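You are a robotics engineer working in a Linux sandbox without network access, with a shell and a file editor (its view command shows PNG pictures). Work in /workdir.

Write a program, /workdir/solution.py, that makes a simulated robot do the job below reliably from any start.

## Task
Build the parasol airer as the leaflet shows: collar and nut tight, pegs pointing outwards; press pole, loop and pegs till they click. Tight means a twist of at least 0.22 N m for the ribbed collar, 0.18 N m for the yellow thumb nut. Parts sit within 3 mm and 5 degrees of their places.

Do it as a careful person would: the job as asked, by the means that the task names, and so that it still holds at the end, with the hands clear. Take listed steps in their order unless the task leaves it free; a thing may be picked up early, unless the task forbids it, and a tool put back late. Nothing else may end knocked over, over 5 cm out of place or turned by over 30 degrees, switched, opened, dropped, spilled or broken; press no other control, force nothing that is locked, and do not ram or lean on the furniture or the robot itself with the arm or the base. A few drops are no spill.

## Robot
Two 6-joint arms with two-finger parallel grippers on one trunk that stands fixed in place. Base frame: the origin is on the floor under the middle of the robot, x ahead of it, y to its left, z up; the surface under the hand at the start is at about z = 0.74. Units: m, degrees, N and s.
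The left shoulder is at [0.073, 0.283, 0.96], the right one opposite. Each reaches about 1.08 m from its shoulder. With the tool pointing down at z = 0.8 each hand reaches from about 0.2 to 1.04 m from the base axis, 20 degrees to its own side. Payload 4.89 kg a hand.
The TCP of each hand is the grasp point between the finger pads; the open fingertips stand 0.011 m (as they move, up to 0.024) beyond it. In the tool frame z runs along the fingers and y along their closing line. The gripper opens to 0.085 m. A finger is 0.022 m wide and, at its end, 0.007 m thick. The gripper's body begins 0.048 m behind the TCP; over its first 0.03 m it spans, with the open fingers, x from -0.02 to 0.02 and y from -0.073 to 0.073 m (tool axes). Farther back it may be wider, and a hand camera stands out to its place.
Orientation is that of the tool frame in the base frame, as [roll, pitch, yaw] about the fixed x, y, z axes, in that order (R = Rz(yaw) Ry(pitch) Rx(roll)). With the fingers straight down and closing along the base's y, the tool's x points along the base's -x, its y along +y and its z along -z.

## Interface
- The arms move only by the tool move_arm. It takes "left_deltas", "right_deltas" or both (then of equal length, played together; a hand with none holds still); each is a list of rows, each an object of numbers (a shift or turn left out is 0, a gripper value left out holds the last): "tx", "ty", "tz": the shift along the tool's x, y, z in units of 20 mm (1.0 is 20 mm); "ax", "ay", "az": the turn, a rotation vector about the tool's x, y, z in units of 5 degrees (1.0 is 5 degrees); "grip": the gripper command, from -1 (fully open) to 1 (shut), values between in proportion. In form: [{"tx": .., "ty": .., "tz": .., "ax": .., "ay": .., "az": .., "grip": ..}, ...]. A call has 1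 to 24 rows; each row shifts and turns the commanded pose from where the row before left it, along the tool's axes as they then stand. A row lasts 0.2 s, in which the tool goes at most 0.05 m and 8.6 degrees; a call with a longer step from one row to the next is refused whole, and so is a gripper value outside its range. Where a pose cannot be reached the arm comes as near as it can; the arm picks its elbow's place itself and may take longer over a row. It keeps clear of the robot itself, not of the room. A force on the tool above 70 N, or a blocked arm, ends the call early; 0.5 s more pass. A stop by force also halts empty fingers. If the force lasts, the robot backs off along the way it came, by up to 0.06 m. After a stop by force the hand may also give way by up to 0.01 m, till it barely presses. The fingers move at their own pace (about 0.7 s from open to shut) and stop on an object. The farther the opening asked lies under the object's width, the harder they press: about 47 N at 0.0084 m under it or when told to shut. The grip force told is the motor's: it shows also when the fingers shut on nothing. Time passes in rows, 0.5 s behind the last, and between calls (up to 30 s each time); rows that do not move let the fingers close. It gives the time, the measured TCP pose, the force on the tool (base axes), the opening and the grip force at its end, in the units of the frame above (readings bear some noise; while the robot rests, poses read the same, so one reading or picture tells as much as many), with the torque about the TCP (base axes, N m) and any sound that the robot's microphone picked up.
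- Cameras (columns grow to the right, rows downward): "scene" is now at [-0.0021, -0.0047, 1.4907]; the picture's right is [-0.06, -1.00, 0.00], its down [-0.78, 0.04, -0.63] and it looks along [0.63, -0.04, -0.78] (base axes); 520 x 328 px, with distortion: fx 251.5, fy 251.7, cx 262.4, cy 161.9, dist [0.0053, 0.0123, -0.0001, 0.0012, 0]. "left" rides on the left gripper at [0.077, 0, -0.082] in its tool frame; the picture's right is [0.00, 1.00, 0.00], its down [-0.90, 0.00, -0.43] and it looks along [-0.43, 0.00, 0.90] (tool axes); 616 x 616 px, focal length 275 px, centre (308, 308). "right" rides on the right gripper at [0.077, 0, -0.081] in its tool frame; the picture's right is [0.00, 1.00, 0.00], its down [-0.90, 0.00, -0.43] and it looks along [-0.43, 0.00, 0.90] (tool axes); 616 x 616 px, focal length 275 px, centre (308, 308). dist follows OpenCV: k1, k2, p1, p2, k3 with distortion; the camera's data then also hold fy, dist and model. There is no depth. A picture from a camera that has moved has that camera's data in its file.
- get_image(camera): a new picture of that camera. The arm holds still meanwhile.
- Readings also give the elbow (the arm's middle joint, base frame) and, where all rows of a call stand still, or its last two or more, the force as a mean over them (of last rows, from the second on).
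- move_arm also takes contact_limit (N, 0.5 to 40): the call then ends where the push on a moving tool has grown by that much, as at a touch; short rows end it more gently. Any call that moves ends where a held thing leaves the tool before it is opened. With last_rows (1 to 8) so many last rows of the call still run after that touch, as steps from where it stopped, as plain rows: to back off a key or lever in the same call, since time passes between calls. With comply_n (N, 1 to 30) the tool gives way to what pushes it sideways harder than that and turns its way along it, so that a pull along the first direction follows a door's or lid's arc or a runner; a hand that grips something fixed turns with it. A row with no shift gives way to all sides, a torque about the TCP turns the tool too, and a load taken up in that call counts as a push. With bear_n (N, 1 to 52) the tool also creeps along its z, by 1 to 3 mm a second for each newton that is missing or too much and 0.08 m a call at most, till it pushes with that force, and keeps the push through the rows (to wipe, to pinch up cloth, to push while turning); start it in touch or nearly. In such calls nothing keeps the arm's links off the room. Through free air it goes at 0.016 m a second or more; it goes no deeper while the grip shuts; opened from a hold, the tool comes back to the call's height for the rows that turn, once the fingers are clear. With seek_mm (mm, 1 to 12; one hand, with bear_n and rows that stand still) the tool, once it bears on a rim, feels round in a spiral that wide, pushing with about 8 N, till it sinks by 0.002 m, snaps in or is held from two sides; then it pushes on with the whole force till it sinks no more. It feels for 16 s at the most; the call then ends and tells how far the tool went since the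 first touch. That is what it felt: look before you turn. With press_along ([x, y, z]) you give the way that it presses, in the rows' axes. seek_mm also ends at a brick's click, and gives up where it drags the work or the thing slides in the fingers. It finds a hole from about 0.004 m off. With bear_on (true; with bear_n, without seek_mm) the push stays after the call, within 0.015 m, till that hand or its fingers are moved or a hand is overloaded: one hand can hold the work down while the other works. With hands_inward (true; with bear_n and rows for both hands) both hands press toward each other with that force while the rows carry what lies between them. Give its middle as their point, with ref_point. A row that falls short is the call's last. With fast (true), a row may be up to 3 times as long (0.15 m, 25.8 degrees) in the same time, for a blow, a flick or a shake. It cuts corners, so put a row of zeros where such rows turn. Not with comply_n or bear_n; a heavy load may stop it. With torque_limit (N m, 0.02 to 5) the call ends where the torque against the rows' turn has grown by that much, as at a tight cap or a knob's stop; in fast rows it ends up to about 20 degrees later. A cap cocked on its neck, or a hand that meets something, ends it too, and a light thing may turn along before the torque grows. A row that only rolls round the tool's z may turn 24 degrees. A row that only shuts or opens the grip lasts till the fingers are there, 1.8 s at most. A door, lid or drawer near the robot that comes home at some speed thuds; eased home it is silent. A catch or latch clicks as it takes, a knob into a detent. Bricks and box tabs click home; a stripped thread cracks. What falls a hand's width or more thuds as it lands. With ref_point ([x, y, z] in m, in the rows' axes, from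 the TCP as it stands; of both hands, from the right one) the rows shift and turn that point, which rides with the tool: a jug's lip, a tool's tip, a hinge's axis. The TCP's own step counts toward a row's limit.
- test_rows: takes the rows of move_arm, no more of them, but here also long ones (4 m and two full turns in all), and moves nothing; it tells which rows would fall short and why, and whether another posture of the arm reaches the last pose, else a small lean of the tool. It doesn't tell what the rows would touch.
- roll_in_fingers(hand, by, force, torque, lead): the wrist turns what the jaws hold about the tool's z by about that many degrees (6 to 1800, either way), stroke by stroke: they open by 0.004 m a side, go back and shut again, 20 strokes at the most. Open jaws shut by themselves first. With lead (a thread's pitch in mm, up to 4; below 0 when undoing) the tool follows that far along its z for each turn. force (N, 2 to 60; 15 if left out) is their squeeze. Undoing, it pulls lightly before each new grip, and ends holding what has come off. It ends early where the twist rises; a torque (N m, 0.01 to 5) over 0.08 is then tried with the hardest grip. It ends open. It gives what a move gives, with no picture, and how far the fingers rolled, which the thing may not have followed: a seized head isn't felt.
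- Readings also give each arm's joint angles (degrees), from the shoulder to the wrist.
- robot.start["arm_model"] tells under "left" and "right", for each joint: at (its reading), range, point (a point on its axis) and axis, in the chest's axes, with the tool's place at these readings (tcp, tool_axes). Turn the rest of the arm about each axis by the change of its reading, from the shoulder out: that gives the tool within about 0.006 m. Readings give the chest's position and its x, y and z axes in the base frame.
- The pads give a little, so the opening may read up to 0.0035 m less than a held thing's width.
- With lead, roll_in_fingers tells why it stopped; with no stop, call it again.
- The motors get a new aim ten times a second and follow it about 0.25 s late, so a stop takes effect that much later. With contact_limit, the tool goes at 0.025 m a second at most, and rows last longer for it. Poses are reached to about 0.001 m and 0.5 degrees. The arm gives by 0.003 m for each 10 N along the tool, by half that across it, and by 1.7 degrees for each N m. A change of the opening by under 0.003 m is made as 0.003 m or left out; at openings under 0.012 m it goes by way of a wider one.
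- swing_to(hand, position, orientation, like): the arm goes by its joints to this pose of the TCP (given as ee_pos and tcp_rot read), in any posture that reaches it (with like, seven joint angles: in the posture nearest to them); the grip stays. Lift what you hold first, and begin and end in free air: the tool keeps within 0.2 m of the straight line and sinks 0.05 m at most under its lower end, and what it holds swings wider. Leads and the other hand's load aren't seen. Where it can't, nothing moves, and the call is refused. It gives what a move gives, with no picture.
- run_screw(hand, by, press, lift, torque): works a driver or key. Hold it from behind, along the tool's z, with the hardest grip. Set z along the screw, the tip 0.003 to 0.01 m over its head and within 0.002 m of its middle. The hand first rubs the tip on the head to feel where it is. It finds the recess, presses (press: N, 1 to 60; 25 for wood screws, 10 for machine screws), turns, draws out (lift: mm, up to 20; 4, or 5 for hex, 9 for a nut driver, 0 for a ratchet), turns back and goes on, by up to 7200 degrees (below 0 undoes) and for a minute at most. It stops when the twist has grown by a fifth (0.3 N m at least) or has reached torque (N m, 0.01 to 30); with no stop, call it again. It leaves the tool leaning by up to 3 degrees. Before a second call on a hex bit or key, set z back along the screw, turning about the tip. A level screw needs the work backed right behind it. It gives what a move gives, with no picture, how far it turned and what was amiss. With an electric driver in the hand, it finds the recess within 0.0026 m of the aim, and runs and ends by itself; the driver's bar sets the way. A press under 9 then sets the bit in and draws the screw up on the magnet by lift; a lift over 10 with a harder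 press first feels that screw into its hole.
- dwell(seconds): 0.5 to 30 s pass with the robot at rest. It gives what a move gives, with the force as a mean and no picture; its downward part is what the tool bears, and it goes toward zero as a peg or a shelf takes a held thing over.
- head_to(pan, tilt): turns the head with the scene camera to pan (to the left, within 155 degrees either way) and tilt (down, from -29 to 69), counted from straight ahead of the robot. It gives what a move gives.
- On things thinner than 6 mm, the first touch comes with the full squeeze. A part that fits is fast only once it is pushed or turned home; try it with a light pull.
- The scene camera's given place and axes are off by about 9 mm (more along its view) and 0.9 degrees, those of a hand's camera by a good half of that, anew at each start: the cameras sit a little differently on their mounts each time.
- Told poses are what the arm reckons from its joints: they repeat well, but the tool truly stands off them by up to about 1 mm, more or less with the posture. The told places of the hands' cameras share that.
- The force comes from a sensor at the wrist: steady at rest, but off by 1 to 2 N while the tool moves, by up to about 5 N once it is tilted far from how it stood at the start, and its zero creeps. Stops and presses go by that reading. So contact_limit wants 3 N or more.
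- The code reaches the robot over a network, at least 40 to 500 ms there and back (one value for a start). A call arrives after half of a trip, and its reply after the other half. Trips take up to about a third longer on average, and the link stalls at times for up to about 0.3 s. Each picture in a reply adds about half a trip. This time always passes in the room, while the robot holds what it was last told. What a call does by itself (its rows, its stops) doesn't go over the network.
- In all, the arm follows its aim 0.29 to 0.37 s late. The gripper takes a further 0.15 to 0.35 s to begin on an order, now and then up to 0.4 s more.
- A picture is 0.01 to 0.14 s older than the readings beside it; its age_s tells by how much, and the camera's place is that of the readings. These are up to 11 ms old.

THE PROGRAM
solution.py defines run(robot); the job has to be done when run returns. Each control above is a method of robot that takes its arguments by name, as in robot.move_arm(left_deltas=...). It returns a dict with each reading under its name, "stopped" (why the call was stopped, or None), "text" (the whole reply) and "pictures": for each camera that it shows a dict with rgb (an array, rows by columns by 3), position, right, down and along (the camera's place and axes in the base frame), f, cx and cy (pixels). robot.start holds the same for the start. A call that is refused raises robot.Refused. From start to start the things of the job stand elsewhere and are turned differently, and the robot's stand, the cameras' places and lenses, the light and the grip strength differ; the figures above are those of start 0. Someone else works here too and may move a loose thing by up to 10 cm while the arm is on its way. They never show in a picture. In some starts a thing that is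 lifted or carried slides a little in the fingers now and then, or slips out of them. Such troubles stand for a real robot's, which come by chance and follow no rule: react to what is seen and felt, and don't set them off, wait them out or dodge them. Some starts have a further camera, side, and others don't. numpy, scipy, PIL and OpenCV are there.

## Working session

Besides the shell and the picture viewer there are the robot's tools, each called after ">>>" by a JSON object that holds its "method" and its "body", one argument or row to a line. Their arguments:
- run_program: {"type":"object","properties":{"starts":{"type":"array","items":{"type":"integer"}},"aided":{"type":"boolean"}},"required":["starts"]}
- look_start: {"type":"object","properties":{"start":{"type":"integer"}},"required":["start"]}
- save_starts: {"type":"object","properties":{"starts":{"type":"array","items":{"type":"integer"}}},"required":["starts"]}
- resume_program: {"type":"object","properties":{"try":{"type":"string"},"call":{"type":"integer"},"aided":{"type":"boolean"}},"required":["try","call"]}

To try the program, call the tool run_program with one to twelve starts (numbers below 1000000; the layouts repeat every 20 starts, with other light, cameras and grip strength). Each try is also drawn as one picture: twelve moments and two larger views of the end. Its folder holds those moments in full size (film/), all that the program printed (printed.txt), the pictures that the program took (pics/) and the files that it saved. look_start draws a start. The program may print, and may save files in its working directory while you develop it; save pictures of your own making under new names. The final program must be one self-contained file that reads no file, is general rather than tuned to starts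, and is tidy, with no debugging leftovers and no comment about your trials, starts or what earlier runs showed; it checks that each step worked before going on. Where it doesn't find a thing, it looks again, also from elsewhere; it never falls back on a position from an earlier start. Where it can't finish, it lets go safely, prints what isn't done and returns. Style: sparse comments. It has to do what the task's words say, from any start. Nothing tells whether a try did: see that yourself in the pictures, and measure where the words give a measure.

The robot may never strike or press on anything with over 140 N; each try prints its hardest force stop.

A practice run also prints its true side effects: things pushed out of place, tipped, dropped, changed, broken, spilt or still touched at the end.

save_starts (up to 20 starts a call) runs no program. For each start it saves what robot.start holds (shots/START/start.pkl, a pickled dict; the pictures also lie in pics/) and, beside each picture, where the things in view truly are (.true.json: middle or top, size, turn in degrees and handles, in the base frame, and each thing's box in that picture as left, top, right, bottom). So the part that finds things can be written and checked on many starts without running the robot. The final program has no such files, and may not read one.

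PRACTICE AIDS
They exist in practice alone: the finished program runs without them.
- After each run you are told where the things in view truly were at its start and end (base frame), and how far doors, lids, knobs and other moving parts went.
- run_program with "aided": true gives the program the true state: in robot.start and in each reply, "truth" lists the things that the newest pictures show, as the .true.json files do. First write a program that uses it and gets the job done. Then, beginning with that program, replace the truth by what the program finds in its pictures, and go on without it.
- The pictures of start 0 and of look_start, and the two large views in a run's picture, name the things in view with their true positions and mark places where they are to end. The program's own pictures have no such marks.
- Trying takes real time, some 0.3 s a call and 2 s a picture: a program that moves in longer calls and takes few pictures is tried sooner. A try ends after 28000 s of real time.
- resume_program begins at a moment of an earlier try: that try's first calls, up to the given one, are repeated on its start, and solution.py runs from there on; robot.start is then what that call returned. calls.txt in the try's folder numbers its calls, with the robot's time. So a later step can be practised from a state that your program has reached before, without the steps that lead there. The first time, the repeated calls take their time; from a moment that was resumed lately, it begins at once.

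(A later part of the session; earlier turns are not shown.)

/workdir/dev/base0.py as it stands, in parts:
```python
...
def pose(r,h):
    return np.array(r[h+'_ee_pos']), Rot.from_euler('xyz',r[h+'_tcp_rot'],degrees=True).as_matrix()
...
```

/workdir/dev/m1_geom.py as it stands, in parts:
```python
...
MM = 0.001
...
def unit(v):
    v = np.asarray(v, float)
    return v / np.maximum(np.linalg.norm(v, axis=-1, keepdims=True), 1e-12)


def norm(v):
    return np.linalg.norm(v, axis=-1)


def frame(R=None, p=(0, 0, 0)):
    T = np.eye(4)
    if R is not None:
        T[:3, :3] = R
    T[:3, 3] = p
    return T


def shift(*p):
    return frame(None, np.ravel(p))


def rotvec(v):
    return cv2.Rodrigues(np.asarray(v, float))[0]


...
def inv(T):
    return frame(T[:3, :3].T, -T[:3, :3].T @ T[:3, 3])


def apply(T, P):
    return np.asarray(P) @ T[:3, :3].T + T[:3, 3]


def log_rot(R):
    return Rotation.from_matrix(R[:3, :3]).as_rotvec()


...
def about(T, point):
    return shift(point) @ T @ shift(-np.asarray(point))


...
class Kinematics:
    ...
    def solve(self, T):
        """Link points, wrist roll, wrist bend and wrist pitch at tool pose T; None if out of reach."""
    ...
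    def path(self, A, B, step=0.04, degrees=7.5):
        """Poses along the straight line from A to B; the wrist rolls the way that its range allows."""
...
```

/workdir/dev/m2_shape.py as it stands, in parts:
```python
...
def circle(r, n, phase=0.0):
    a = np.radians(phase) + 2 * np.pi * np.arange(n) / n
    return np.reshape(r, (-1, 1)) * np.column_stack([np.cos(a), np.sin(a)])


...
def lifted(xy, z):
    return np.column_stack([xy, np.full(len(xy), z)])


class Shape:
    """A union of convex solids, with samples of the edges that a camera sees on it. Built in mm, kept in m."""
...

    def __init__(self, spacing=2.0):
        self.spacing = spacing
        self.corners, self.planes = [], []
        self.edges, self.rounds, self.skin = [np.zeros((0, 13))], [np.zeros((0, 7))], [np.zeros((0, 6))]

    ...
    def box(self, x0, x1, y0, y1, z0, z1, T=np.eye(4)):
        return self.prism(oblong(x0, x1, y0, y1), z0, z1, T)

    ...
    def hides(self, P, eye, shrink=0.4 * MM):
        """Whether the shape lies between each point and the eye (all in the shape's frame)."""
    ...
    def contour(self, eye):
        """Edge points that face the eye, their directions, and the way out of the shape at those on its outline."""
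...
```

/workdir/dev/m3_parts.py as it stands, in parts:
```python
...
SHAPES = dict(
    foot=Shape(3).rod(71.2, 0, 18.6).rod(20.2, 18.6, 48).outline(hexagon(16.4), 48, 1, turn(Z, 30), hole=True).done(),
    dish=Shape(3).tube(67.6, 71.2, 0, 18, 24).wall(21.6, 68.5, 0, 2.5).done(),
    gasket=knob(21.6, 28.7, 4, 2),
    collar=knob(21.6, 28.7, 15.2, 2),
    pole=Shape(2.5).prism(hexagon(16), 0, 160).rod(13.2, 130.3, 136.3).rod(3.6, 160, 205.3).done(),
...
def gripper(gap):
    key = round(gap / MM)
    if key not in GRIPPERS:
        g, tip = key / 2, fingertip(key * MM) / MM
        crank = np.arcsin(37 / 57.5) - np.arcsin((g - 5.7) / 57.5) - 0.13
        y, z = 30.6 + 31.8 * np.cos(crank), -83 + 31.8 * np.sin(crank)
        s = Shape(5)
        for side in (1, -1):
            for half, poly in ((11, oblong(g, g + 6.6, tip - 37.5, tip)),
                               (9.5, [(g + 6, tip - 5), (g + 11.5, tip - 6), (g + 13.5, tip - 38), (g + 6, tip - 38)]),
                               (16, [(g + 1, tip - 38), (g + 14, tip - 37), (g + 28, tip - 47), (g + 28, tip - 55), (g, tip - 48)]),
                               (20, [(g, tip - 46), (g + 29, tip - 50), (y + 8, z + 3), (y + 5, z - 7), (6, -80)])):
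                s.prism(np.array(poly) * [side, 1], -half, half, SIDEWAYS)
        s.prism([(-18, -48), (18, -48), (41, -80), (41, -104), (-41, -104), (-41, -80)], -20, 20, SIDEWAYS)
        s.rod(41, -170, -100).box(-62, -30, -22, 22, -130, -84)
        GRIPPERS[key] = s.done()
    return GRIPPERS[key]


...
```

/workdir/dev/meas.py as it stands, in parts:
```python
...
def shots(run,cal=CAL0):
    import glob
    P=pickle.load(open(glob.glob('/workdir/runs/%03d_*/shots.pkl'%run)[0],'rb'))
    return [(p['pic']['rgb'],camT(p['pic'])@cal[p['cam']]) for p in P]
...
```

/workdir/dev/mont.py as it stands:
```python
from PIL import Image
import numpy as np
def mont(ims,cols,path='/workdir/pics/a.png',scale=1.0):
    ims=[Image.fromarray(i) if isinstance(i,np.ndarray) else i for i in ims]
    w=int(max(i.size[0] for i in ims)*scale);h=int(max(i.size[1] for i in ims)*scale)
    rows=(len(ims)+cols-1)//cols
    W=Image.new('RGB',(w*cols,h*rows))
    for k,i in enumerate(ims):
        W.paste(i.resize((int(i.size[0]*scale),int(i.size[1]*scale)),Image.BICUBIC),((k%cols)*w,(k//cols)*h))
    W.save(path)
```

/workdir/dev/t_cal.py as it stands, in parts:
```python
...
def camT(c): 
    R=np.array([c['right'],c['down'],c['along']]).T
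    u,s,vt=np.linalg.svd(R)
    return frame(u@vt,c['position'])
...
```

View /workdir/pics/a.png

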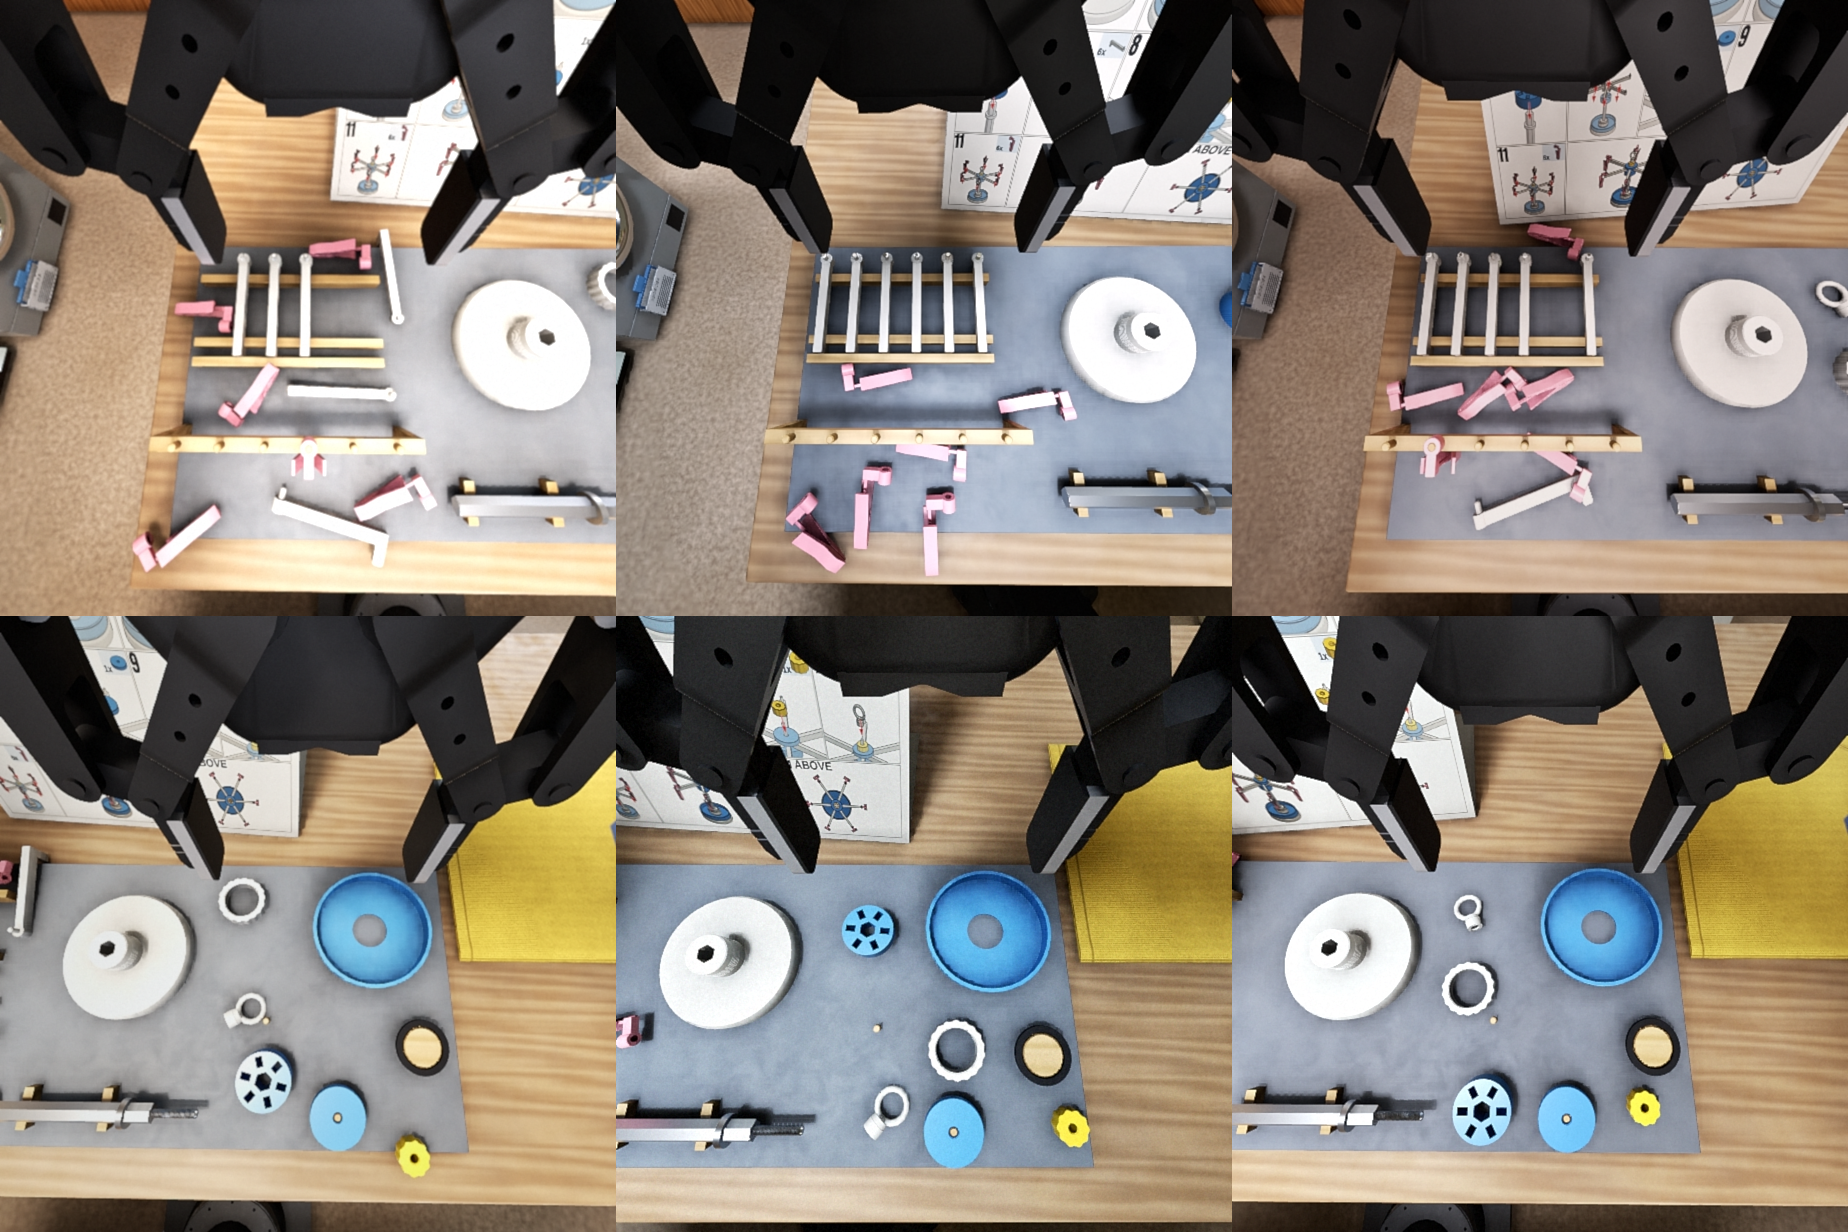

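```bash
cd /workdir/dev; cat > t_x.py <<'E'
import pickle,glob,sys
from m1_geom import *
from t_cal import camT
np.set_printoptions(precision=2,suppress=True,linewidth=150)
for s in (1,2,4):
    S=pickle.load(open('/workdir/shots/%d/start.pkl'%s,'rb'))
    P=pickle.load(open(glob.glob('/workdir/runs/00[78]_start%d/shots.pkl'%s)[0],'rb'))
    if s==1: print(S.keys(), S['pictures'].keys(), {k:v for k,v in S['pictures']['left'].items() if k!='rgb'})
    for h in ('left','right'):
        T0=frame(Rotation.from_euler('xyz',S[h+'_tcp_rot'],degrees=True).as_matrix(),S[h+'_ee_pos'])
        M=inv(T0)@camT(S['pictures'][h])
        print(s,h,'mount',M[:3,3]*1000,Rotation.from_matrix(M[:3,:3]).as_euler('xyz',degrees=True))
        for p in P:
            if p['cam']==h:
                T=camT(p['pic'])@inv(M)
                print('    ',(T[:3,3]-p[h][:3,3])*1000,np.degrees(log_rot(T@inv(p[h]))))
for s in range(20):
    S=pickle.load(open('/workdir/shots/%d/start.pkl'%s,'rb'))
    print(s,list(S['pictures']),S['left_ee_pos'],S['right_ee_pos'],S['left_tcp_rot'],S['chest position'],S.get('head pan, tilt'))
E
python3 t_x.py
```

```text
dict_keys(['stopped', 'text', 't', 'left_ee_pos', 'left_tcp_rot', 'left_ft_force', 'left_moment', 'left_finger_gap', 'left_grip_force', 'left_joint angles', 'left_elbow', 'right_ee_pos', 'right_tcp_rot', 'right_ft_force', 'right_moment', 'right_finger_gap', 'right_grip_force', 'right_joint angles', 'right_elbow', 'chest position', 'chest axes', 'head pan, tilt', 'pictures', 'arm_model']) dict_keys(['scene', 'right', 'left']) {'position': array([0.5 , 0.41, 1.11]), 'right': array([ 0.,  1., -0.]), 'down': array([0.9 , 0.  , 0.43]), 'along': array([ 0.43, -0.  , -0.9 ]), 'f': 274.8, 'cx': 308.0, 'cy': 308.0, 'age_s': 0.104}
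1 left mount [ 75.9   0.4 -81.7] [-25.52  -0.09  90.04]
     [-0.4   0.54  0.32] [ 0.01  0.01 -0.03]
     [ 0.67  0.84 -0.32] [0.01 0.02 0.06]
     [1.69 0.84 0.08] [-0.12 -0.05  0.1 ]
     [ 0.11  0.11 -0.33] [0.03 0.07 0.02]
     [ 0.95 -0.79 -0.46] [-0.11  0.07 -0.05]
     [ 2.09 -0.31 -0.52] [-0.18  0.03  0.01]
1 right mount [ 73.97  -0.2  -74.83] [-25.47  -0.07  90.01]
     [-0.31  0.29  0.18] [ 0.01 -0.03  0.01]
     [-0.05 -0.48  0.03] [-0.02 -0.05 -0.04]
     [-0.49 -0.33  0.08] [-0.06 -0.03  0.11]
     [ 0.02  0.01 -0.18] [0.01 0.02 0.01]
     [-0.44  0.19 -0.39] [-0.07  0.12 -0.02]
     [-0.44 -0.33 -0.01] [-0.1   0.07 -0.04]
2 left mount [ 77.3    1.37 -81.9 ] [-25.56   0.04  89.91]
     [-0.28  0.2   0.14] [-0.03 -0.06  0.07]
     [-1.66  0.28 -0.11] [0.18 0.05 0.01]
     [-1.68  2.44 -0.2 ] [ 0.09 -0.14  0.08]
     [ 0.04 -0.34  0.09] [ 0.1   0.04 -0.05]
     [1.   1.33 0.2 ] [-0.06 -0.01 -0.09]
     [-0.06  2.75 -0.  ] [ 0.02 -0.12 -0.06]
2 right mount [ 76.6   -0.26 -81.3 ] [-25.58   0.06  89.91]
     [-0.23  0.33  0.24] [ 0.03 -0.03  0.07]
     [ 0.27 -0.06 -0.46] [ 0.14  0.04 -0.04]
     [ 0.53  0.34 -0.42] [ 0.18 -0.08  0.04]
     [-0.34  0.09 -0.21] [ 0.07  0.07 -0.07]
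     [-0.29 -0.42 -0.28] [-0.1  -0.06 -0.  ]
     [ 0.44 -0.29 -0.24] [ 0.06 -0.17 -0.09]
4 left mount [ 78.04  -0.79 -81.96] [-25.5    0.    89.88]
     [-0.69 -0.62 -0.63] [-0.04  0.01 -0.04]
     [-0.35 -1.69  0.07] [-0.   -0.02 -0.03]
     [-1.26 -2.25 -0.3 ] [-0.03  0.06 -0.01]
     [0.06 0.09 0.05] [-0.02  0.04 -0.14]
     [-1.57  0.54  0.36] [-0.03  0.1  -0.05]
     [-2.66 -0.68  0.31] [-0.07  0.   -0.13]
4 right mount [ 77.    0.2 -81.6] [-25.44   0.01  89.93]
     [ 0.23  0.12 -0.07] [-0.03 -0.01  0.07]
     [-0.06 -0.43  0.  ] [-0.07 -0.03  0.03]
     [ 0.09  0.32 -0.14] [-0.06 -0.    0.02]
     [ 0.61  0.11 -0.39] [-0.01 -0.01 -0.03]
     [ 0.45  0.34 -0.37] [ 0.02 -0.05  0.01]
     [ 0.25  0.2  -0.42] [-0.02  0.08  0.01]
0 ['scene', 'right', 'left'] [0.5616, 0.331, 1.0717] [0.6707, -0.1899, 1.0028] [180.0, 0.0, 180.0] [-0.0, -0.0, 0.96] [-3.2, 51.1]
1 ['scene', 'right', 'left'] [0.5796, 0.4076, 1.0251] [0.5493, -0.1131, 1.0539] [-180.0, 0.0, -180.0] [0.0002, -0.0001, 0.9599] [-1.4, 50.1]
2 ['scene', 'right', 'left'] [0.5006, 0.5677, 0.9974] [0.5592, -0.0362, 1.0045] [-180.0, 0.0, 179.9] [0.0, 0.0, 0.9599] [3.9, 54.7]
3 ['scene', 'right', 'left'] [0.5432, 0.4594, 1.0906] [0.5519, -0.0994, 1.0365] [-180.0, 0.1, 179.9] [-0.0001, -0.0001, 0.96] [0.7, 51.8]
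4 ['scene', 'right', 'left'] [0.6087, 0.3533, 1.0449] [0.6486, -0.2283, 1.0879] [-179.8, -0.1, 180.0] [0.0001, 0.0, 0.9601] [-4.8, 47.3]
5 ['scene', 'right', 'left'] [0.5158, 0.2181, 1.0473] [0.5215, -0.2051, 1.0646] [179.9, 0.0, 179.9] [-0.0002, 0.0001, 0.96] [-5.0, 46.3]
6 ['scene', 'right', 'left'] [0.5886, 0.4279, 1.0898] [0.5394, -0.1525, 1.0221] [-180.0, 0.0, -180.0] [-0.0, -0.0001, 0.96] [-1.2, 52.2]
7 ['scene', 'right', 'left'] [0.6447, 0.478, 1.0838] [0.5577, -0.0564, 1.0078] [180.0, 0.0, -180.0] [-0.0001, 0.0001, 0.9602] [1.8, 48.4]
8 ['scene', 'right', 'left'] [0.6486, 0.445, 1.0415] [0.5532, -0.0878, 1.0867] [179.9, 0.0, -180.0] [0.0003, -0.0001, 0.96] [-1.8, 49.2]
9 ['scene', 'right', 'left'] [0.6183, 0.5024, 1.0153] [0.624, -0.1985, 1.0438] [180.0, 0.1, 180.0] [0.0, -0.0001, 0.96] [0.7, 54.3]
10 ['scene', 'right', 'left'] [0.5098, 0.3518, 1.044] [0.5586, -0.0481, 1.0522] [-180.0, 0.0, 180.0] [0.0001, -0.0001, 0.9603] [1.4, 47.6]
11 ['scene', 'right', 'left'] [0.5025, 0.3417, 1.0379] [0.6545, -0.1416, 1.0133] [180.0, 0.1, 180.0] [0.0001, 0.0, 0.96] [6.0, 47.3]
12 ['scene', 'right', 'left'] [0.4789, 0.4296, 1.0273] [0.5599, -0.0268, 1.0965] [-180.0, 0.0, -180.0] [0.0001, -0.0001, 0.96] [3.2, 54.1]
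13 ['scene', 'right', 'left'] [0.5767, 0.2953, 1.0675] [0.63, -0.1219, 1.0466] [-180.0, 0.0, 180.0] [0.0001, 0.0001, 0.9599] [-1.3, 50.3]
14 ['scene', 'right', 'left'] [0.678, 0.3085, 1.0457] [0.5361, -0.1632, 1.0671] [-179.9, 0.0, 180.0] [-0.0, -0.0, 0.96] [-7.9, 52.3]
15 ['scene', 'right', 'left'] [0.511, 0.3977, 1.0336] [0.5518, -0.0963, 1.0855] [-180.0, 0.0, 180.0] [0.0, 0.0, 0.96] [4.0, 55.3]
16 ['scene', 'right', 'left'] [0.5732, 0.4515, 1.0248] [0.5917, -0.0774, 1.0636] [180.0, 0.0, -180.0] [-0.0001, 0.0, 0.9599] [1.1, 52.9]
17 ['scene', 'right', 'left'] [0.6708, 0.3952, 1.0003] [0.5974, -0.1512, 1.0932] [179.8, 0.0, 180.0] [-0.0001, 0.0002, 0.96] [-8.3, 52.6]
18 ['scene', 'right', 'left'] [0.5375, 0.3697, 1.0102] [0.5405, -0.148, 1.072] [-180.0, 0.0, -180.0] [-0.0001, 0.0001, 0.9601] [7.1, 53.5]
19 ['scene', 'right', 'left'] [0.5972, 0.3049, 1.0349] [0.6015, -0.1246, 1.0022] [180.0, 0.0, -180.0] [0.0002, -0.0, 0.96] [-4.0, 46.9]
```

```bash
cd /workdir/dev; cat > m4_see.py <<'E'
from m3_parts import *


# ---------------------------------------------------------------- pictures

class Thing:
    def __init__(self, kind, pose, shape=None):
        self.kind, self.pose, self.shape = kind, pose, shape or SHAPES[kind]
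        self.support, self.seen = 0.0, 0

    @property
    def middle(self):
        return apply(self.pose, self.shape.middle)

    def at(self, pose):
        return Thing(self.kind, pose, self.shape)

    def distance(self, P):
        return self.shape.distance(apply(inv(self.pose), P))


def ramp(v, low, high):
    return np.clip((v - low) / (high - low), 0, 1)


def camera_axes(picture):
    u, _, vt = np.linalg.svd(np.column_stack([picture['right'], picture['down'], picture['along']]))
    return u @ vt


class View:
    """A picture, the pose that it was taken from, and the robot's own parts that stood in it."""

    def __init__(self, picture, pose, blockers=()):
        self.rgb, self.f = np.ascontiguousarray(picture['rgb']), picture['f']
        self.centre = np.array([picture['cx'], picture['cy']]) - 0.5
        self.pose, self.blockers = pose, list(blockers)
        self.maps = {}

    @property
    def eye(self):
        return self.pose[:3, 3]

    def project(self, P):
        q = (P - self.eye) @ self.pose[:3, :3]
        return q[..., :2] / np.maximum(q[..., 2:], 0.005) * self.f + self.centre

    def rays(self, uv):
        return unit(lifted((uv - self.centre) / self.f, 1)) @ self.pose[:3, :3].T

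    def shows(self, P, blockers=()):
        uv = self.project(P)
        seen = np.all((uv > 4) & (uv < np.array(self.rgb.shape[1::-1]) - 5), 1) & ((P - self.eye) @ self.pose[:3, 2] > 0.03)
        if not seen.any():
            return seen
        middle = P[seen].mean(0)
        spread, ray = norm(P[seen] - middle).max(), middle - self.eye
        for thing in [*self.blockers, *blockers]:
            to = thing.middle - self.eye
            if norm(to - np.clip(to @ ray / (ray @ ray), 0, 1) * ray) < thing.shape.radius + spread:
                back = inv(thing.pose)
                seen[seen] = ~thing.shape.hides(apply(back, P[seen]), apply(back, self.eye), thing.shape.shrink)
        return seen

    def covered(self, things, grow=1):
        mask = np.zeros(self.rgb.shape[:2], np.uint8)
        for thing in things:
            for corners in thing.shape.corners:
                P = apply(thing.pose, corners)
                if np.max((P - self.eye) @ self.pose[:3, 2]) > 0.01:
                    cv2.fillConvexPoly(mask, cv2.convexHull(np.int32(np.clip(self.project(P), -9000, 9000) + 0.5)), 1)
        return cv2.dilate(mask, np.ones((2 * grow + 1,) * 2, np.uint8)) > 0

    def onto(self, image, z, x0, y0, size, cell, border=0):
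        """The image as it falls on a level plane; rows run along x, columns along y."""
        R = self.pose[:3, :3].T
        K = np.array([[self.f, 0, self.centre[0]], [0, self.f, self.centre[1]], [0, 0, 1]])
        H = K @ np.column_stack([R[:, 1] * cell, R[:, 0] * cell, R @ ([x0, y0, z] - self.eye)])
        return cv2.warpPerspective(image, H, size[::-1], flags=cv2.INTER_LINEAR | cv2.WARP_INVERSE_MAP, borderValue=border)


def sample(image, uv):
    uv = uv.astype(np.float32)
    return cv2.remap(image, uv[..., 0], uv[..., 1], cv2.INTER_LINEAR, borderMode=cv2.BORDER_REPLICATE).astype(np.float32)


def calibrate(views):
    """The correction of a hand camera's mount that makes the rays to common features meet, and the points where they do."""
    sift, found = cv2.SIFT_create(2500, contrastThreshold=0.02), []
    for view in views:
        keys, codes = sift.detectAndCompute(cv2.cvtColor(view.rgb, cv2.COLOR_RGB2GRAY), np.uint8(~view.covered(view.blockers, 6)))
        found.append((np.array([k.pt for k in keys]) - 0.25, codes))
    pairs = []
    for i, j in itertools.combinations(range(len(views)), 2):
        good = [a for a, b in cv2.BFMatcher().knnMatch(found[i][1], found[j][1], k=2) if a.distance < 0.78 * b.distance]
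        pairs += [(i, j, *found[i][0][m.queryIdx], *found[j][0][m.trainIdx]) for m in good]
    pairs = np.array(pairs)
    index = pairs[:, :2].T.astype(int)
    poses, f = np.array([v.pose for v in views]), views[0].f
    own = [unit(lifted((pairs[:, k:k + 2] - views[0].centre) / f, 1)) for k in (2, 4)]

    def misses(x):
        C = poses @ frame(rotvec(x[:3]), x[3:])
        a, b = (np.einsum('nij,nj->ni', C[k, :3, :3], ray) for k, ray in zip(index, own))
        t = C[index[1], :3, 3] - C[index[0], :3, 3]
        cos = np.sum(a * b, 1)
        depth = np.sum((a - cos[:, None] * b) * t, 1) / np.maximum(1 - cos ** 2, 1e-9)
        miss = f * np.sum(np.cross(a, b) * t, 1) / np.hypot(norm(np.cross(a, t)), norm(np.cross(b, t)))
        return miss, C[index[0], :3, 3] + a * depth[:, None], depth

    x = np.zeros(6)
    prior = np.diag([0.02 ** -2] * 3 + [0.01 ** -2] * 3)
    for scale in (6, 4, 2, 1, 0.7, 0.5, 0.4, 0.4):
        miss, points, depth = misses(x)
        J = np.column_stack([(misses(x + 1e-6 * e)[0] - miss) / 1e-6 for e in np.eye(6)])
        weight = (depth > 0.1) * (depth < 2.5) / (1 + (miss / scale) ** 2) ** 2 / 0.3 ** 2
        x -= np.linalg.solve(J.T @ (J * weight[:, None]) + prior, J.T @ (miss * weight) + prior @ x)
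    return frame(rotvec(x[:3]), x[3:]), points[(np.abs(miss) < 0.7) & (depth > 0.1)]


# ---------------------------------------------------------------- fitting shapes to edges

STEP = 0.7


def probe(view, thing, blockers, spread, pivot, limit):
    """Edge strength across the thing's outline in a view, and how each sample moves with the thing's pose."""
    eye = apply(inv(thing.pose), view.eye)
    P, along, out = thing.shape.contour(eye)
    keep = np.flatnonzero(view.shows(apply(thing.pose, P), blockers))
    keep = keep[::len(keep) // (2 * limit) + 1]
    keep = keep[~thing.shape.hides(P[keep], eye)]
    R = thing.pose[:3, :3].T
    P, along, out = apply(thing.pose, P[keep]), along[keep] @ R, out[keep] @ R
    uv = view.project(P)
    d = view.project(P + 1e-4 * along) - uv
    depth = (P - view.eye) @ view.pose[:3, 2]
    weight = np.minimum(norm(d) * depth / (1e-4 * view.f), 1) * np.where(norm(out) > 0, 1, 0.4)
    d = unit(d)
    n = d @ [[0, 1], [-1, 0]]
    n *= np.where(np.sum((view.project(P + 1e-4 * out) - uv) * n, 1) < 0, -1, 1)[:, None]
    G = np.column_stack([n * view.f, -np.sum(n * (uv - view.centre), 1)]) @ view.pose[:3, :3].T / depth[:, None]
    J = np.column_stack([G, np.cross(P - pivot, G)]) @ spread
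    return view, uv, n, d, J, weight, norm(out) > 0


def edge_peaks(probed, half, colour):
    view, uv, n, d, _, _, outline = probed
    line = uv[:, None] + n[:, None] * (STEP * np.arange(-half - 2, half + 3))[:, None]
    a, b, c = (sample(view.rgb, line + k * d[:, None]) for k in (-1.2, 0, 1.2))
    mean = (a + b + c) / 3
    across = norm(mean[:, 2:] - mean[:, :-2])
    lo, mid, hi = across[:, :-2], across[:, 1:-1], across[:, 2:]
    clean = np.maximum(mid - 0.6 * norm(c - a)[:, 2:-2] - 3, 0)
    strength = clean / (clean + 14) * ((mid > lo) & (mid >= hi))
    if colour:
        inside = sample(colour_map(view, colour), line[:, 2:-2] - 1.6 * n[:, None]) / 255
        strength *= np.where(outline[:, None], 0.3 + 0.7 * inside, 1)
    place = STEP * (np.arange(-half, half + 1) + 0.5 * np.clip((lo - hi) / np.minimum(lo - 2 * mid + hi, -1e-6), -1, 1))
    return strength, place


def slack(mm, degrees, basis=np.eye(4)):
    """A pose's uncertainty: shifts and turns, each one number or three along the axes of basis."""
    return np.kron(np.eye(2), basis[:3, :3]) * np.r_[np.ones(3) * mm * MM, np.radians(np.ones(3) * degrees)]


def fit(views, thing, spread, blockers=(), colour=None, pivot=None, searches=2, limit=250):
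    """The thing, moved within its uncertainty until its edges lie on those in the views."""
    pivot = thing.middle if pivot is None else pivot
    random = np.random.default_rng(0)
    x, width, found = np.zeros(6), np.ones(6), thing.at(thing.pose)

    def moved(x):
        v = spread @ x
        return thing.at(shift(v[:3]) @ about(frame(rotvec(v[3:])), pivot) @ thing.pose)

    for stage in range(searches + 2):
        probes = [probe(v, found, blockers, spread, pivot + spread[:3] @ x, limit) for v in views]
        probes = [p for p in probes if len(p[1]) > 3]
        if not probes:
            return thing.at(thing.pose)
        J, weight = (np.concatenate([p[k] for p in probes]) for k in (4, 5))
        doubt = np.sqrt(np.mean(np.sum((J * width) ** 2, 1)))
        half = int(np.clip(2.6 * doubt / STEP, 5, 60)) if stage < searches else 4
        strength, place = map(np.vstack, zip(*(edge_peaks(p, half, colour) for p in probes)))
        if stage < searches:
            few = slice(None, None, len(J) // 300 + 1)
            x, width = x + shake(strength[few], J[few] / STEP, weight[few], x, width, random), width * 0.4
        else:
            dx = np.zeros(6)
            for scale in (1.4, 0.9, 0.6):
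                miss = place - (J @ dx)[:, None]
                best = np.arange(len(J)), np.argmax(strength / (1 + (miss / scale) ** 2), 1)
                w = weight * strength[best] / (1 + (miss[best] / scale) ** 2) ** 2 * min(1, 150 / len(J))
                dx += np.linalg.solve(J.T @ (J * w[:, None]) + np.eye(6), J.T @ (w * miss[best]) - x - dx)
            x = x + dx
        found = moved(x)
    found.seen = weight.sum()
    found.support = np.sum(weight * strength[best] * np.exp(-0.5 * (miss[best] / 0.8) ** 2)) / found.seen
    return found


def shake(strength, J, weight, x, width, random):
    """A random search for the small change of pose that puts most samples on edges."""
    half = strength.shape[1] // 2
    mean, cov = np.zeros(6), np.diag(width)
    start = np.arange(len(J))[:, None] * strength.shape[1]
    for _ in range(5):
        blur = np.clip(0.7 * np.sqrt(np.mean(np.sum((J @ cov) ** 2, 1))), 1.5, 6)
        span = np.arange(-int(blur), int(blur) + 1)
        soft = ndimage.grey_dilation(strength, structure=-0.8 * (span[None] / blur) ** 2) * weight[:, None]
        tries = mean + np.vstack([np.zeros(6), random.standard_normal((250, 6)) @ cov.T])
        at = np.clip(J @ tries.T + half + 0.5, 0, 2 * half).astype(int)
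        score = soft.ravel()[start + at].sum(0) / weight.sum() - 0.003 * np.sum((tries + x) ** 2, 1)
        order = np.argsort(-score)[:16]
        mean = tries[order[:4]].mean(0)
        cov = np.linalg.cholesky(np.cov(tries[order].T) + 0.08 * cov @ cov.T)
    return tries[order[0]]


def colour_map(view, colour):
    if colour not in view.maps:
        r, g, b = cv2.split(cv2.GaussianBlur(view.rgb, (0, 0), 0.6).astype(np.float32))
        view.maps[colour] = np.uint8(255 * np.ones_like(r))
    return view.maps[colour]
E
python3 - <<'E'
import re
s=open('/workdir/dev/m2_shape.py').read()
s=s.replace("""    def __init__(self, spacing=2.0):
        self.spacing = spacing
""","""    def __init__(self, spacing=2.0, shrink=0.4):
        self.spacing, self.shrink = spacing, shrink * MM
""")
open('/workdir/dev/m2_shape.py','w').write(s)
s=open('/workdir/dev/m3_parts.py').read()
s=s.replace("s = Shape(5)\n","s = Shape(5, -0.8)\n")
open('/workdir/dev/m3_parts.py','w').write(s)
E
cat > data.py <<'E'
import os; os.environ['OMP_NUM_THREADS']='1'; os.environ['OPENBLAS_NUM_THREADS']='1'
import pickle,glob,sys,time
from m4_see import *
from mont import mont
np.set_printoptions(precision=2,suppress=True,linewidth=170)
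def load(s):
    return pickle.load(open(sorted(glob.glob('/workdir/runs/00[789]_start%d/shots.pkl'%s))[0],'rb'))
def start(s): return pickle.load(open('/workdir/shots/%d/start.pkl'%s,'rb'))
def toolT(S,h): return frame(Rotation.from_euler('xyz',S[h+'_tcp_rot'],degrees=True).as_matrix(),S[h+'_ee_pos'])
def survey(s,recal=False):
    P=load(s); S=start(s); V={}; cache='/workdir/dev/cal_%d.pkl'%s
    cal=pickle.load(open(cache,'rb')) if os.path.exists(cache) and not recal else {}
    for h in ('left','right'):
        pic=S['pictures'][h]; m=camera_axes(pic).T@(pic['position']-np.array(S[h+'_ee_pos']))
        V[h]=[]
        for p in P:
            if p['cam']!=h: continue
            R=camera_axes(p['pic'])
            V[h].append(View(p['pic'],frame(R,p[h][:3,3]+R@m),[Thing('gripper',p[k],gripper(p['gaps'][k])) for k in ('left','right')]))
        if h not in cal: cal[h]=calibrate(V[h])
        for v in V[h]: v.pose=v.pose@cal[h][0]
    pickle.dump(cal,open(cache,'wb'))
    truth={}
    for p in P:
        for t in p['truth'] or []: truth[(t['name'],tuple(np.round(t['centre'],3)))]=t
    return V,P[0]['origin'],list(truth.values()),cal
def overlay(view,things,size=440,pad=8,blockers=(),box=None,cols=None):
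    pts=[]
    for t in things:
        eye=apply(inv(t.pose),view.eye); P,_,_=t.shape.contour(eye); P=apply(t.pose,P[~t.shape.hides(P,eye)])
        P=P[view.shows(P,blockers)]; pts.append(view.project(P))
    A=np.vstack(pts)
    if box is None:
        if not len(A): return np.zeros((size,size,3),np.uint8)
        c=(A.min(0)+A.max(0))/2; r=(A.max(0)-A.min(0)).max()/2+pad
    else: c,r=np.array(box[:2]),box[2]
    k=size/(2*r)
    im=cv2.warpAffine(view.rgb,np.array([[k,0,size/2-k*c[0]],[0,k,size/2-k*c[1]]]),(size,size),flags=cv2.INTER_CUBIC)
    for i,uv in enumerate(pts):
        for p in (uv-c)*k+size/2: cv2.circle(im,(int(round(p[0])),int(round(p[1]))),1 if k>2.5 else 0,(cols or [(0,200,0),(255,0,0),(0,0,255),(200,0,200),(0,160,160),(0,0,0)])[i%len(cols or [0]*6)],-1)
    return np.ascontiguousarray(im[::-1,::-1])
E
cat > t_x.py <<'E'
from data import *
for s in range(1,17):
    t=time.time(); V,O,truth,cal=survey(s,True); t=time.time()-t
    out=[]
    for h in V:
        t1=time.time()
        f=fit(V[h],Thing('foot',shift(O)),slack(3,.3))
        r=fit(V[h],Thing('racks',shift(O)),slack(3,.3))
        out+=[h[0],len(cal[h][1]),'foot',(f.pose[:3,3]-O)*1000,'%.2f'%f.support,'racks',(r.pose[:3,3]-O)*1000,'%.2f'%r.support,'%.2fs'%(time.time()-t1)]
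    print(s,'%.1fs'%t,*out)
print(truth)
E
python3 t_x.py
```

```text
1 1.6s l 454 foot [ 0.01 -3.73  4.53] 0.30 racks [-0.3  -0.39  2.14] 0.28 0.11s r 294 foot [-0.71 -9.27 -3.7 ] 0.51 racks [ 2.57  4.14 -2.58] 0.24 0.11s
2 1.7s l 488 foot [ 1.89 -4.09  1.85] 0.38 racks [-1.11 -1.61  1.74] 0.28 0.10s r 296 foot [-1.95 -4.82 -2.35] 0.55 racks [ 1.    4.11 -1.89] 0.25 0.09s
3 1.5s l 256 foot [ 0.34 -2.4   2.5 ] 0.38 racks [-0.1  -1.01  1.46] 0.30 0.10s r 368 foot [-0.52 -7.3  -0.78] 0.54 racks [ 1.66  0.97 -2.49] 0.29 0.10s
4 1.5s l 677 foot [ 0.69 -4.5   2.15] 0.18 racks [-0.05 -1.19  0.2 ] 0.20 0.11s r 223 foot [ 2.71 -0.69  1.78] 0.42 racks [-3.6   0.16 -0.63] 0.26 0.11s
5 1.4s l 383 foot [-1.05 -0.21  1.48] 0.42 racks [-1.46  0.26  0.98] 0.41 0.10s r 182 foot [-2.33 -3.33 -0.93] 0.52 racks [-0.95  1.87 -0.21] 0.28 0.11s
6 1.2s l 411 foot [ 1.29 -1.62  5.11] 0.32 racks [-0.25 -0.43  1.4 ] 0.25 0.12s r 160 foot [-0.68 -3.03 -1.33] 0.57 racks [-0.05  2.74 -0.92] 0.36 0.10s
7 1.2s l 614 foot [-0.61  2.51  0.  ] 0.42 racks [-0.58  0.89 -0.41] 0.42 0.10s r 220 foot [-0.3  -2.9  -1.16] 0.55 racks [-0.09  0.36 -1.32] 0.34 0.10s
8 1.5s l 408 foot [-0.88 11.47 -3.71] 0.51 racks [ 0.22  0.18 -4.19] 0.28 0.12s r 177 foot [ 0.29 -3.28 -1.27] 0.54 racks [ 0.94  2.77 -1.19] 0.35 0.10s
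9 1.5s l 289 foot [1.27 0.07 0.73] 0.43 racks [ 0.46  0.34 -0.2 ] 0.51 0.10s r 372 foot [ 0.63 -7.91 -1.14] 0.54 racks [ 2.11  2.08 -2.34] 0.30 0.09s
10 1.3s l 649 foot [-1.41  8.15 -0.84] 0.51 racks [ 0.78  2.13 -2.05] 0.28 0.10s r 296 foot [ 0.9  -0.32  0.82] 0.39 racks [ 0.15 -1.29  0.12] 0.31 0.08s
11 1.4s l 277 foot [0.71 2.39 2.71] 0.52 racks [0.23 0.96 1.98] 0.55 0.10s r 294 foot [-1.11 -5.78 -2.51] 0.54 racks [ 1.17  1.7  -3.61] 0.27 0.10s
12 1.3s l 327 foot [ 0.06 -0.42  4.38] 0.40 racks [-0.21 -1.03  0.07] 0.35 0.12s r 209 foot [-0.36 -0.46  1.97] 0.37 racks [-0.67 -0.63  0.81] 0.30 0.09s
13 1.6s l 385 foot [ 0.31 -0.64  1.86] 0.43 racks [-0.8   0.41  1.85] 0.43 0.11s r 215 foot [-0.34  2.04  2.39] 0.43 racks [-1.27 -0.46  0.49] 0.36 0.09s
14 1.5s l 338 foot [ 0.2  -1.03  1.34] 0.43 racks [-1.33  2.    0.8 ] 0.42 0.09s r 169 foot [-0.99  2.58  0.46] 0.34 racks [-1.66 -1.31 -2.35] 0.24 0.09s
15 1.3s l 190 foot [ 0.43 -3.36  2.65] 0.42 racks [-1.18  0.29  2.95] 0.31 0.12s r 447 foot [0.35 1.91 2.78] 0.36 racks [-1.23 -0.83  1.41] 0.28 0.10s
16 2.1s l 368 foot [-0.88  1.87  0.96] 0.49 racks [-1.    0.89  0.36] 0.58 0.11s r 230 foot [-0.59 -2.07 -0.98] 0.46 racks [-0.16  1.71 -1.38] 0.34 0.11s
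[{'name': 'drip dish', 'centre': [0.67, -0.285, 0.758], 'size': [0.144, 0.143, 0.019], 'yaw': -90.0, 'tilt': 0, 'foot_top_z': [0.749, 0.768]}, {'name': 'dish gasket', 'centre': [0.535, -0.335, 0.761], 'size': [0.058, 0.057, 0.005], 'yaw': -90.0, 'tilt': 0, 'foot_top_z': [0.759, 0.764]}, {'name': 'slotted hub', 'centre': [0.475, -0.155, 0.76], 'size': [0.058, 0.058, 0.022], 'yaw': -90.0, 'tilt': 0, 'foot_top_z': [0.749, 0.771]}, {'name': 'airer arm', 'centre': [0.696, 0.381, 0.754], 'size': [0.12, 0.014, 0.04], 'yaw': 70.0, 'tilt': 90, 'foot_top_z': [0.747, 0.761]}, {'name': 'airer arm', 'centre': [0.581, 0.232, 0.761], 'size': [0.12, 0.014, 0.04], 'yaw': -95.0, 'tilt': 9, 'foot_top_z': [0.731, 0.79]}, {'name': 'airer arm', 'centre': [0.675, 0.298, 0.77], 'size': [0.12, 0.014, 0.04], 'yaw': 0.0, 'tilt': 0, 'foot_top_z': [0.75, 0.79]}, {'name': 'airer arm', 'centre': [0.675, 0.261, 0.77], 'size': [0.12, 0.014, 0.04], 'yaw': 0.0, 'tilt': 0, 'foot_top_z': [0.75, 0.79]}, {'name': 'airer arm', 'centre': [0.425, 0.183, 0.753], 'size': [0.12, 0.014, 0.04], 'yaw': 81.0, 'tilt': 71, 'foot_top_z': [0.736, 0.77]}, {'name': 'airer arm', 'centre': [0.642, 0.169, 0.755], 'size': [0.12, 0.014, 0.04], 'yaw': 15.0, 'tilt': 90, 'foot_top_z': [0.747, 0.763]}, {'name': 'clamp disc', 'centre': [0.467, -0.24, 0.761], 'size': [0.058, 0.057, 0.009], 'yaw': -90.0, 'tilt': 0, 'foot_top_z': [0.757, 0.766]}, {'name': 'ribbed collar', 'centre': [0.54, -0.245, 0.757], 'size': [0.059, 0.058, 0.016], 'yaw': -90.0, 'tilt': 0, 'foot_top_z': [0.749, 0.765]}, {'name': 'six-sided pole', 'centre': [0.47, 0.007, 0.769], 'size': [0.027, 0.027, 0.206], 'yaw': 96.0, 'tilt': 90, 'foot_top_z': [0.755, 0.782]}, {'name': 'clip-on peg', 'centre': [0.581, 0.38, 0.756], 'size': [0.033, 0.022, 0.076], 'yaw': -8.0, 'tilt':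 80, 'foot_top_z': [0.738, 0.774]}, {'name': 'clip-on peg', 'centre': [0.527, 0.336, 0.795], 'size': [0.033, 0.022, 0.076], 'yaw': -180.0, 'tilt': 2, 'foot_top_z': [0.756, 0.833]}, {'name': 'clip-on peg', 'centre': [0.469, 0.342, 0.756], 'size': [0.033, 0.022, 0.076], 'yaw': 177.0, 'tilt': 81, 'foot_top_z': [0.74, 0.773]}, {'name': 'clip-on peg', 'centre': [0.482, 0.299, 0.756], 'size': [0.033, 0.022, 0.076], 'yaw': 22.0, 'tilt': 81, 'foot_top_z': [0.74, 0.773]}]
```

```bash
cd /workdir/dev; cat > t_x.py <<'E'
from data import *
ims=[]
for s in (2,9,16):
    P=load(s)
    for h in ('left','right'):
        st=np.array([p['pic']['rgb'] for p in P if p['cam']==h]).astype(float)
        im=np.uint8(np.clip((st.mean(0)/255)**0.6*255,0,255))
        ims.append(cv2.resize(np.hstack([im[345:465,135:235],im[345:465,380:480]]),None,fx=3,fy=3,interpolation=cv2.INTER_CUBIC))
mont(ims,2,scale=1.4)
E
python3 t_x.py
```

```text
(no output)
```

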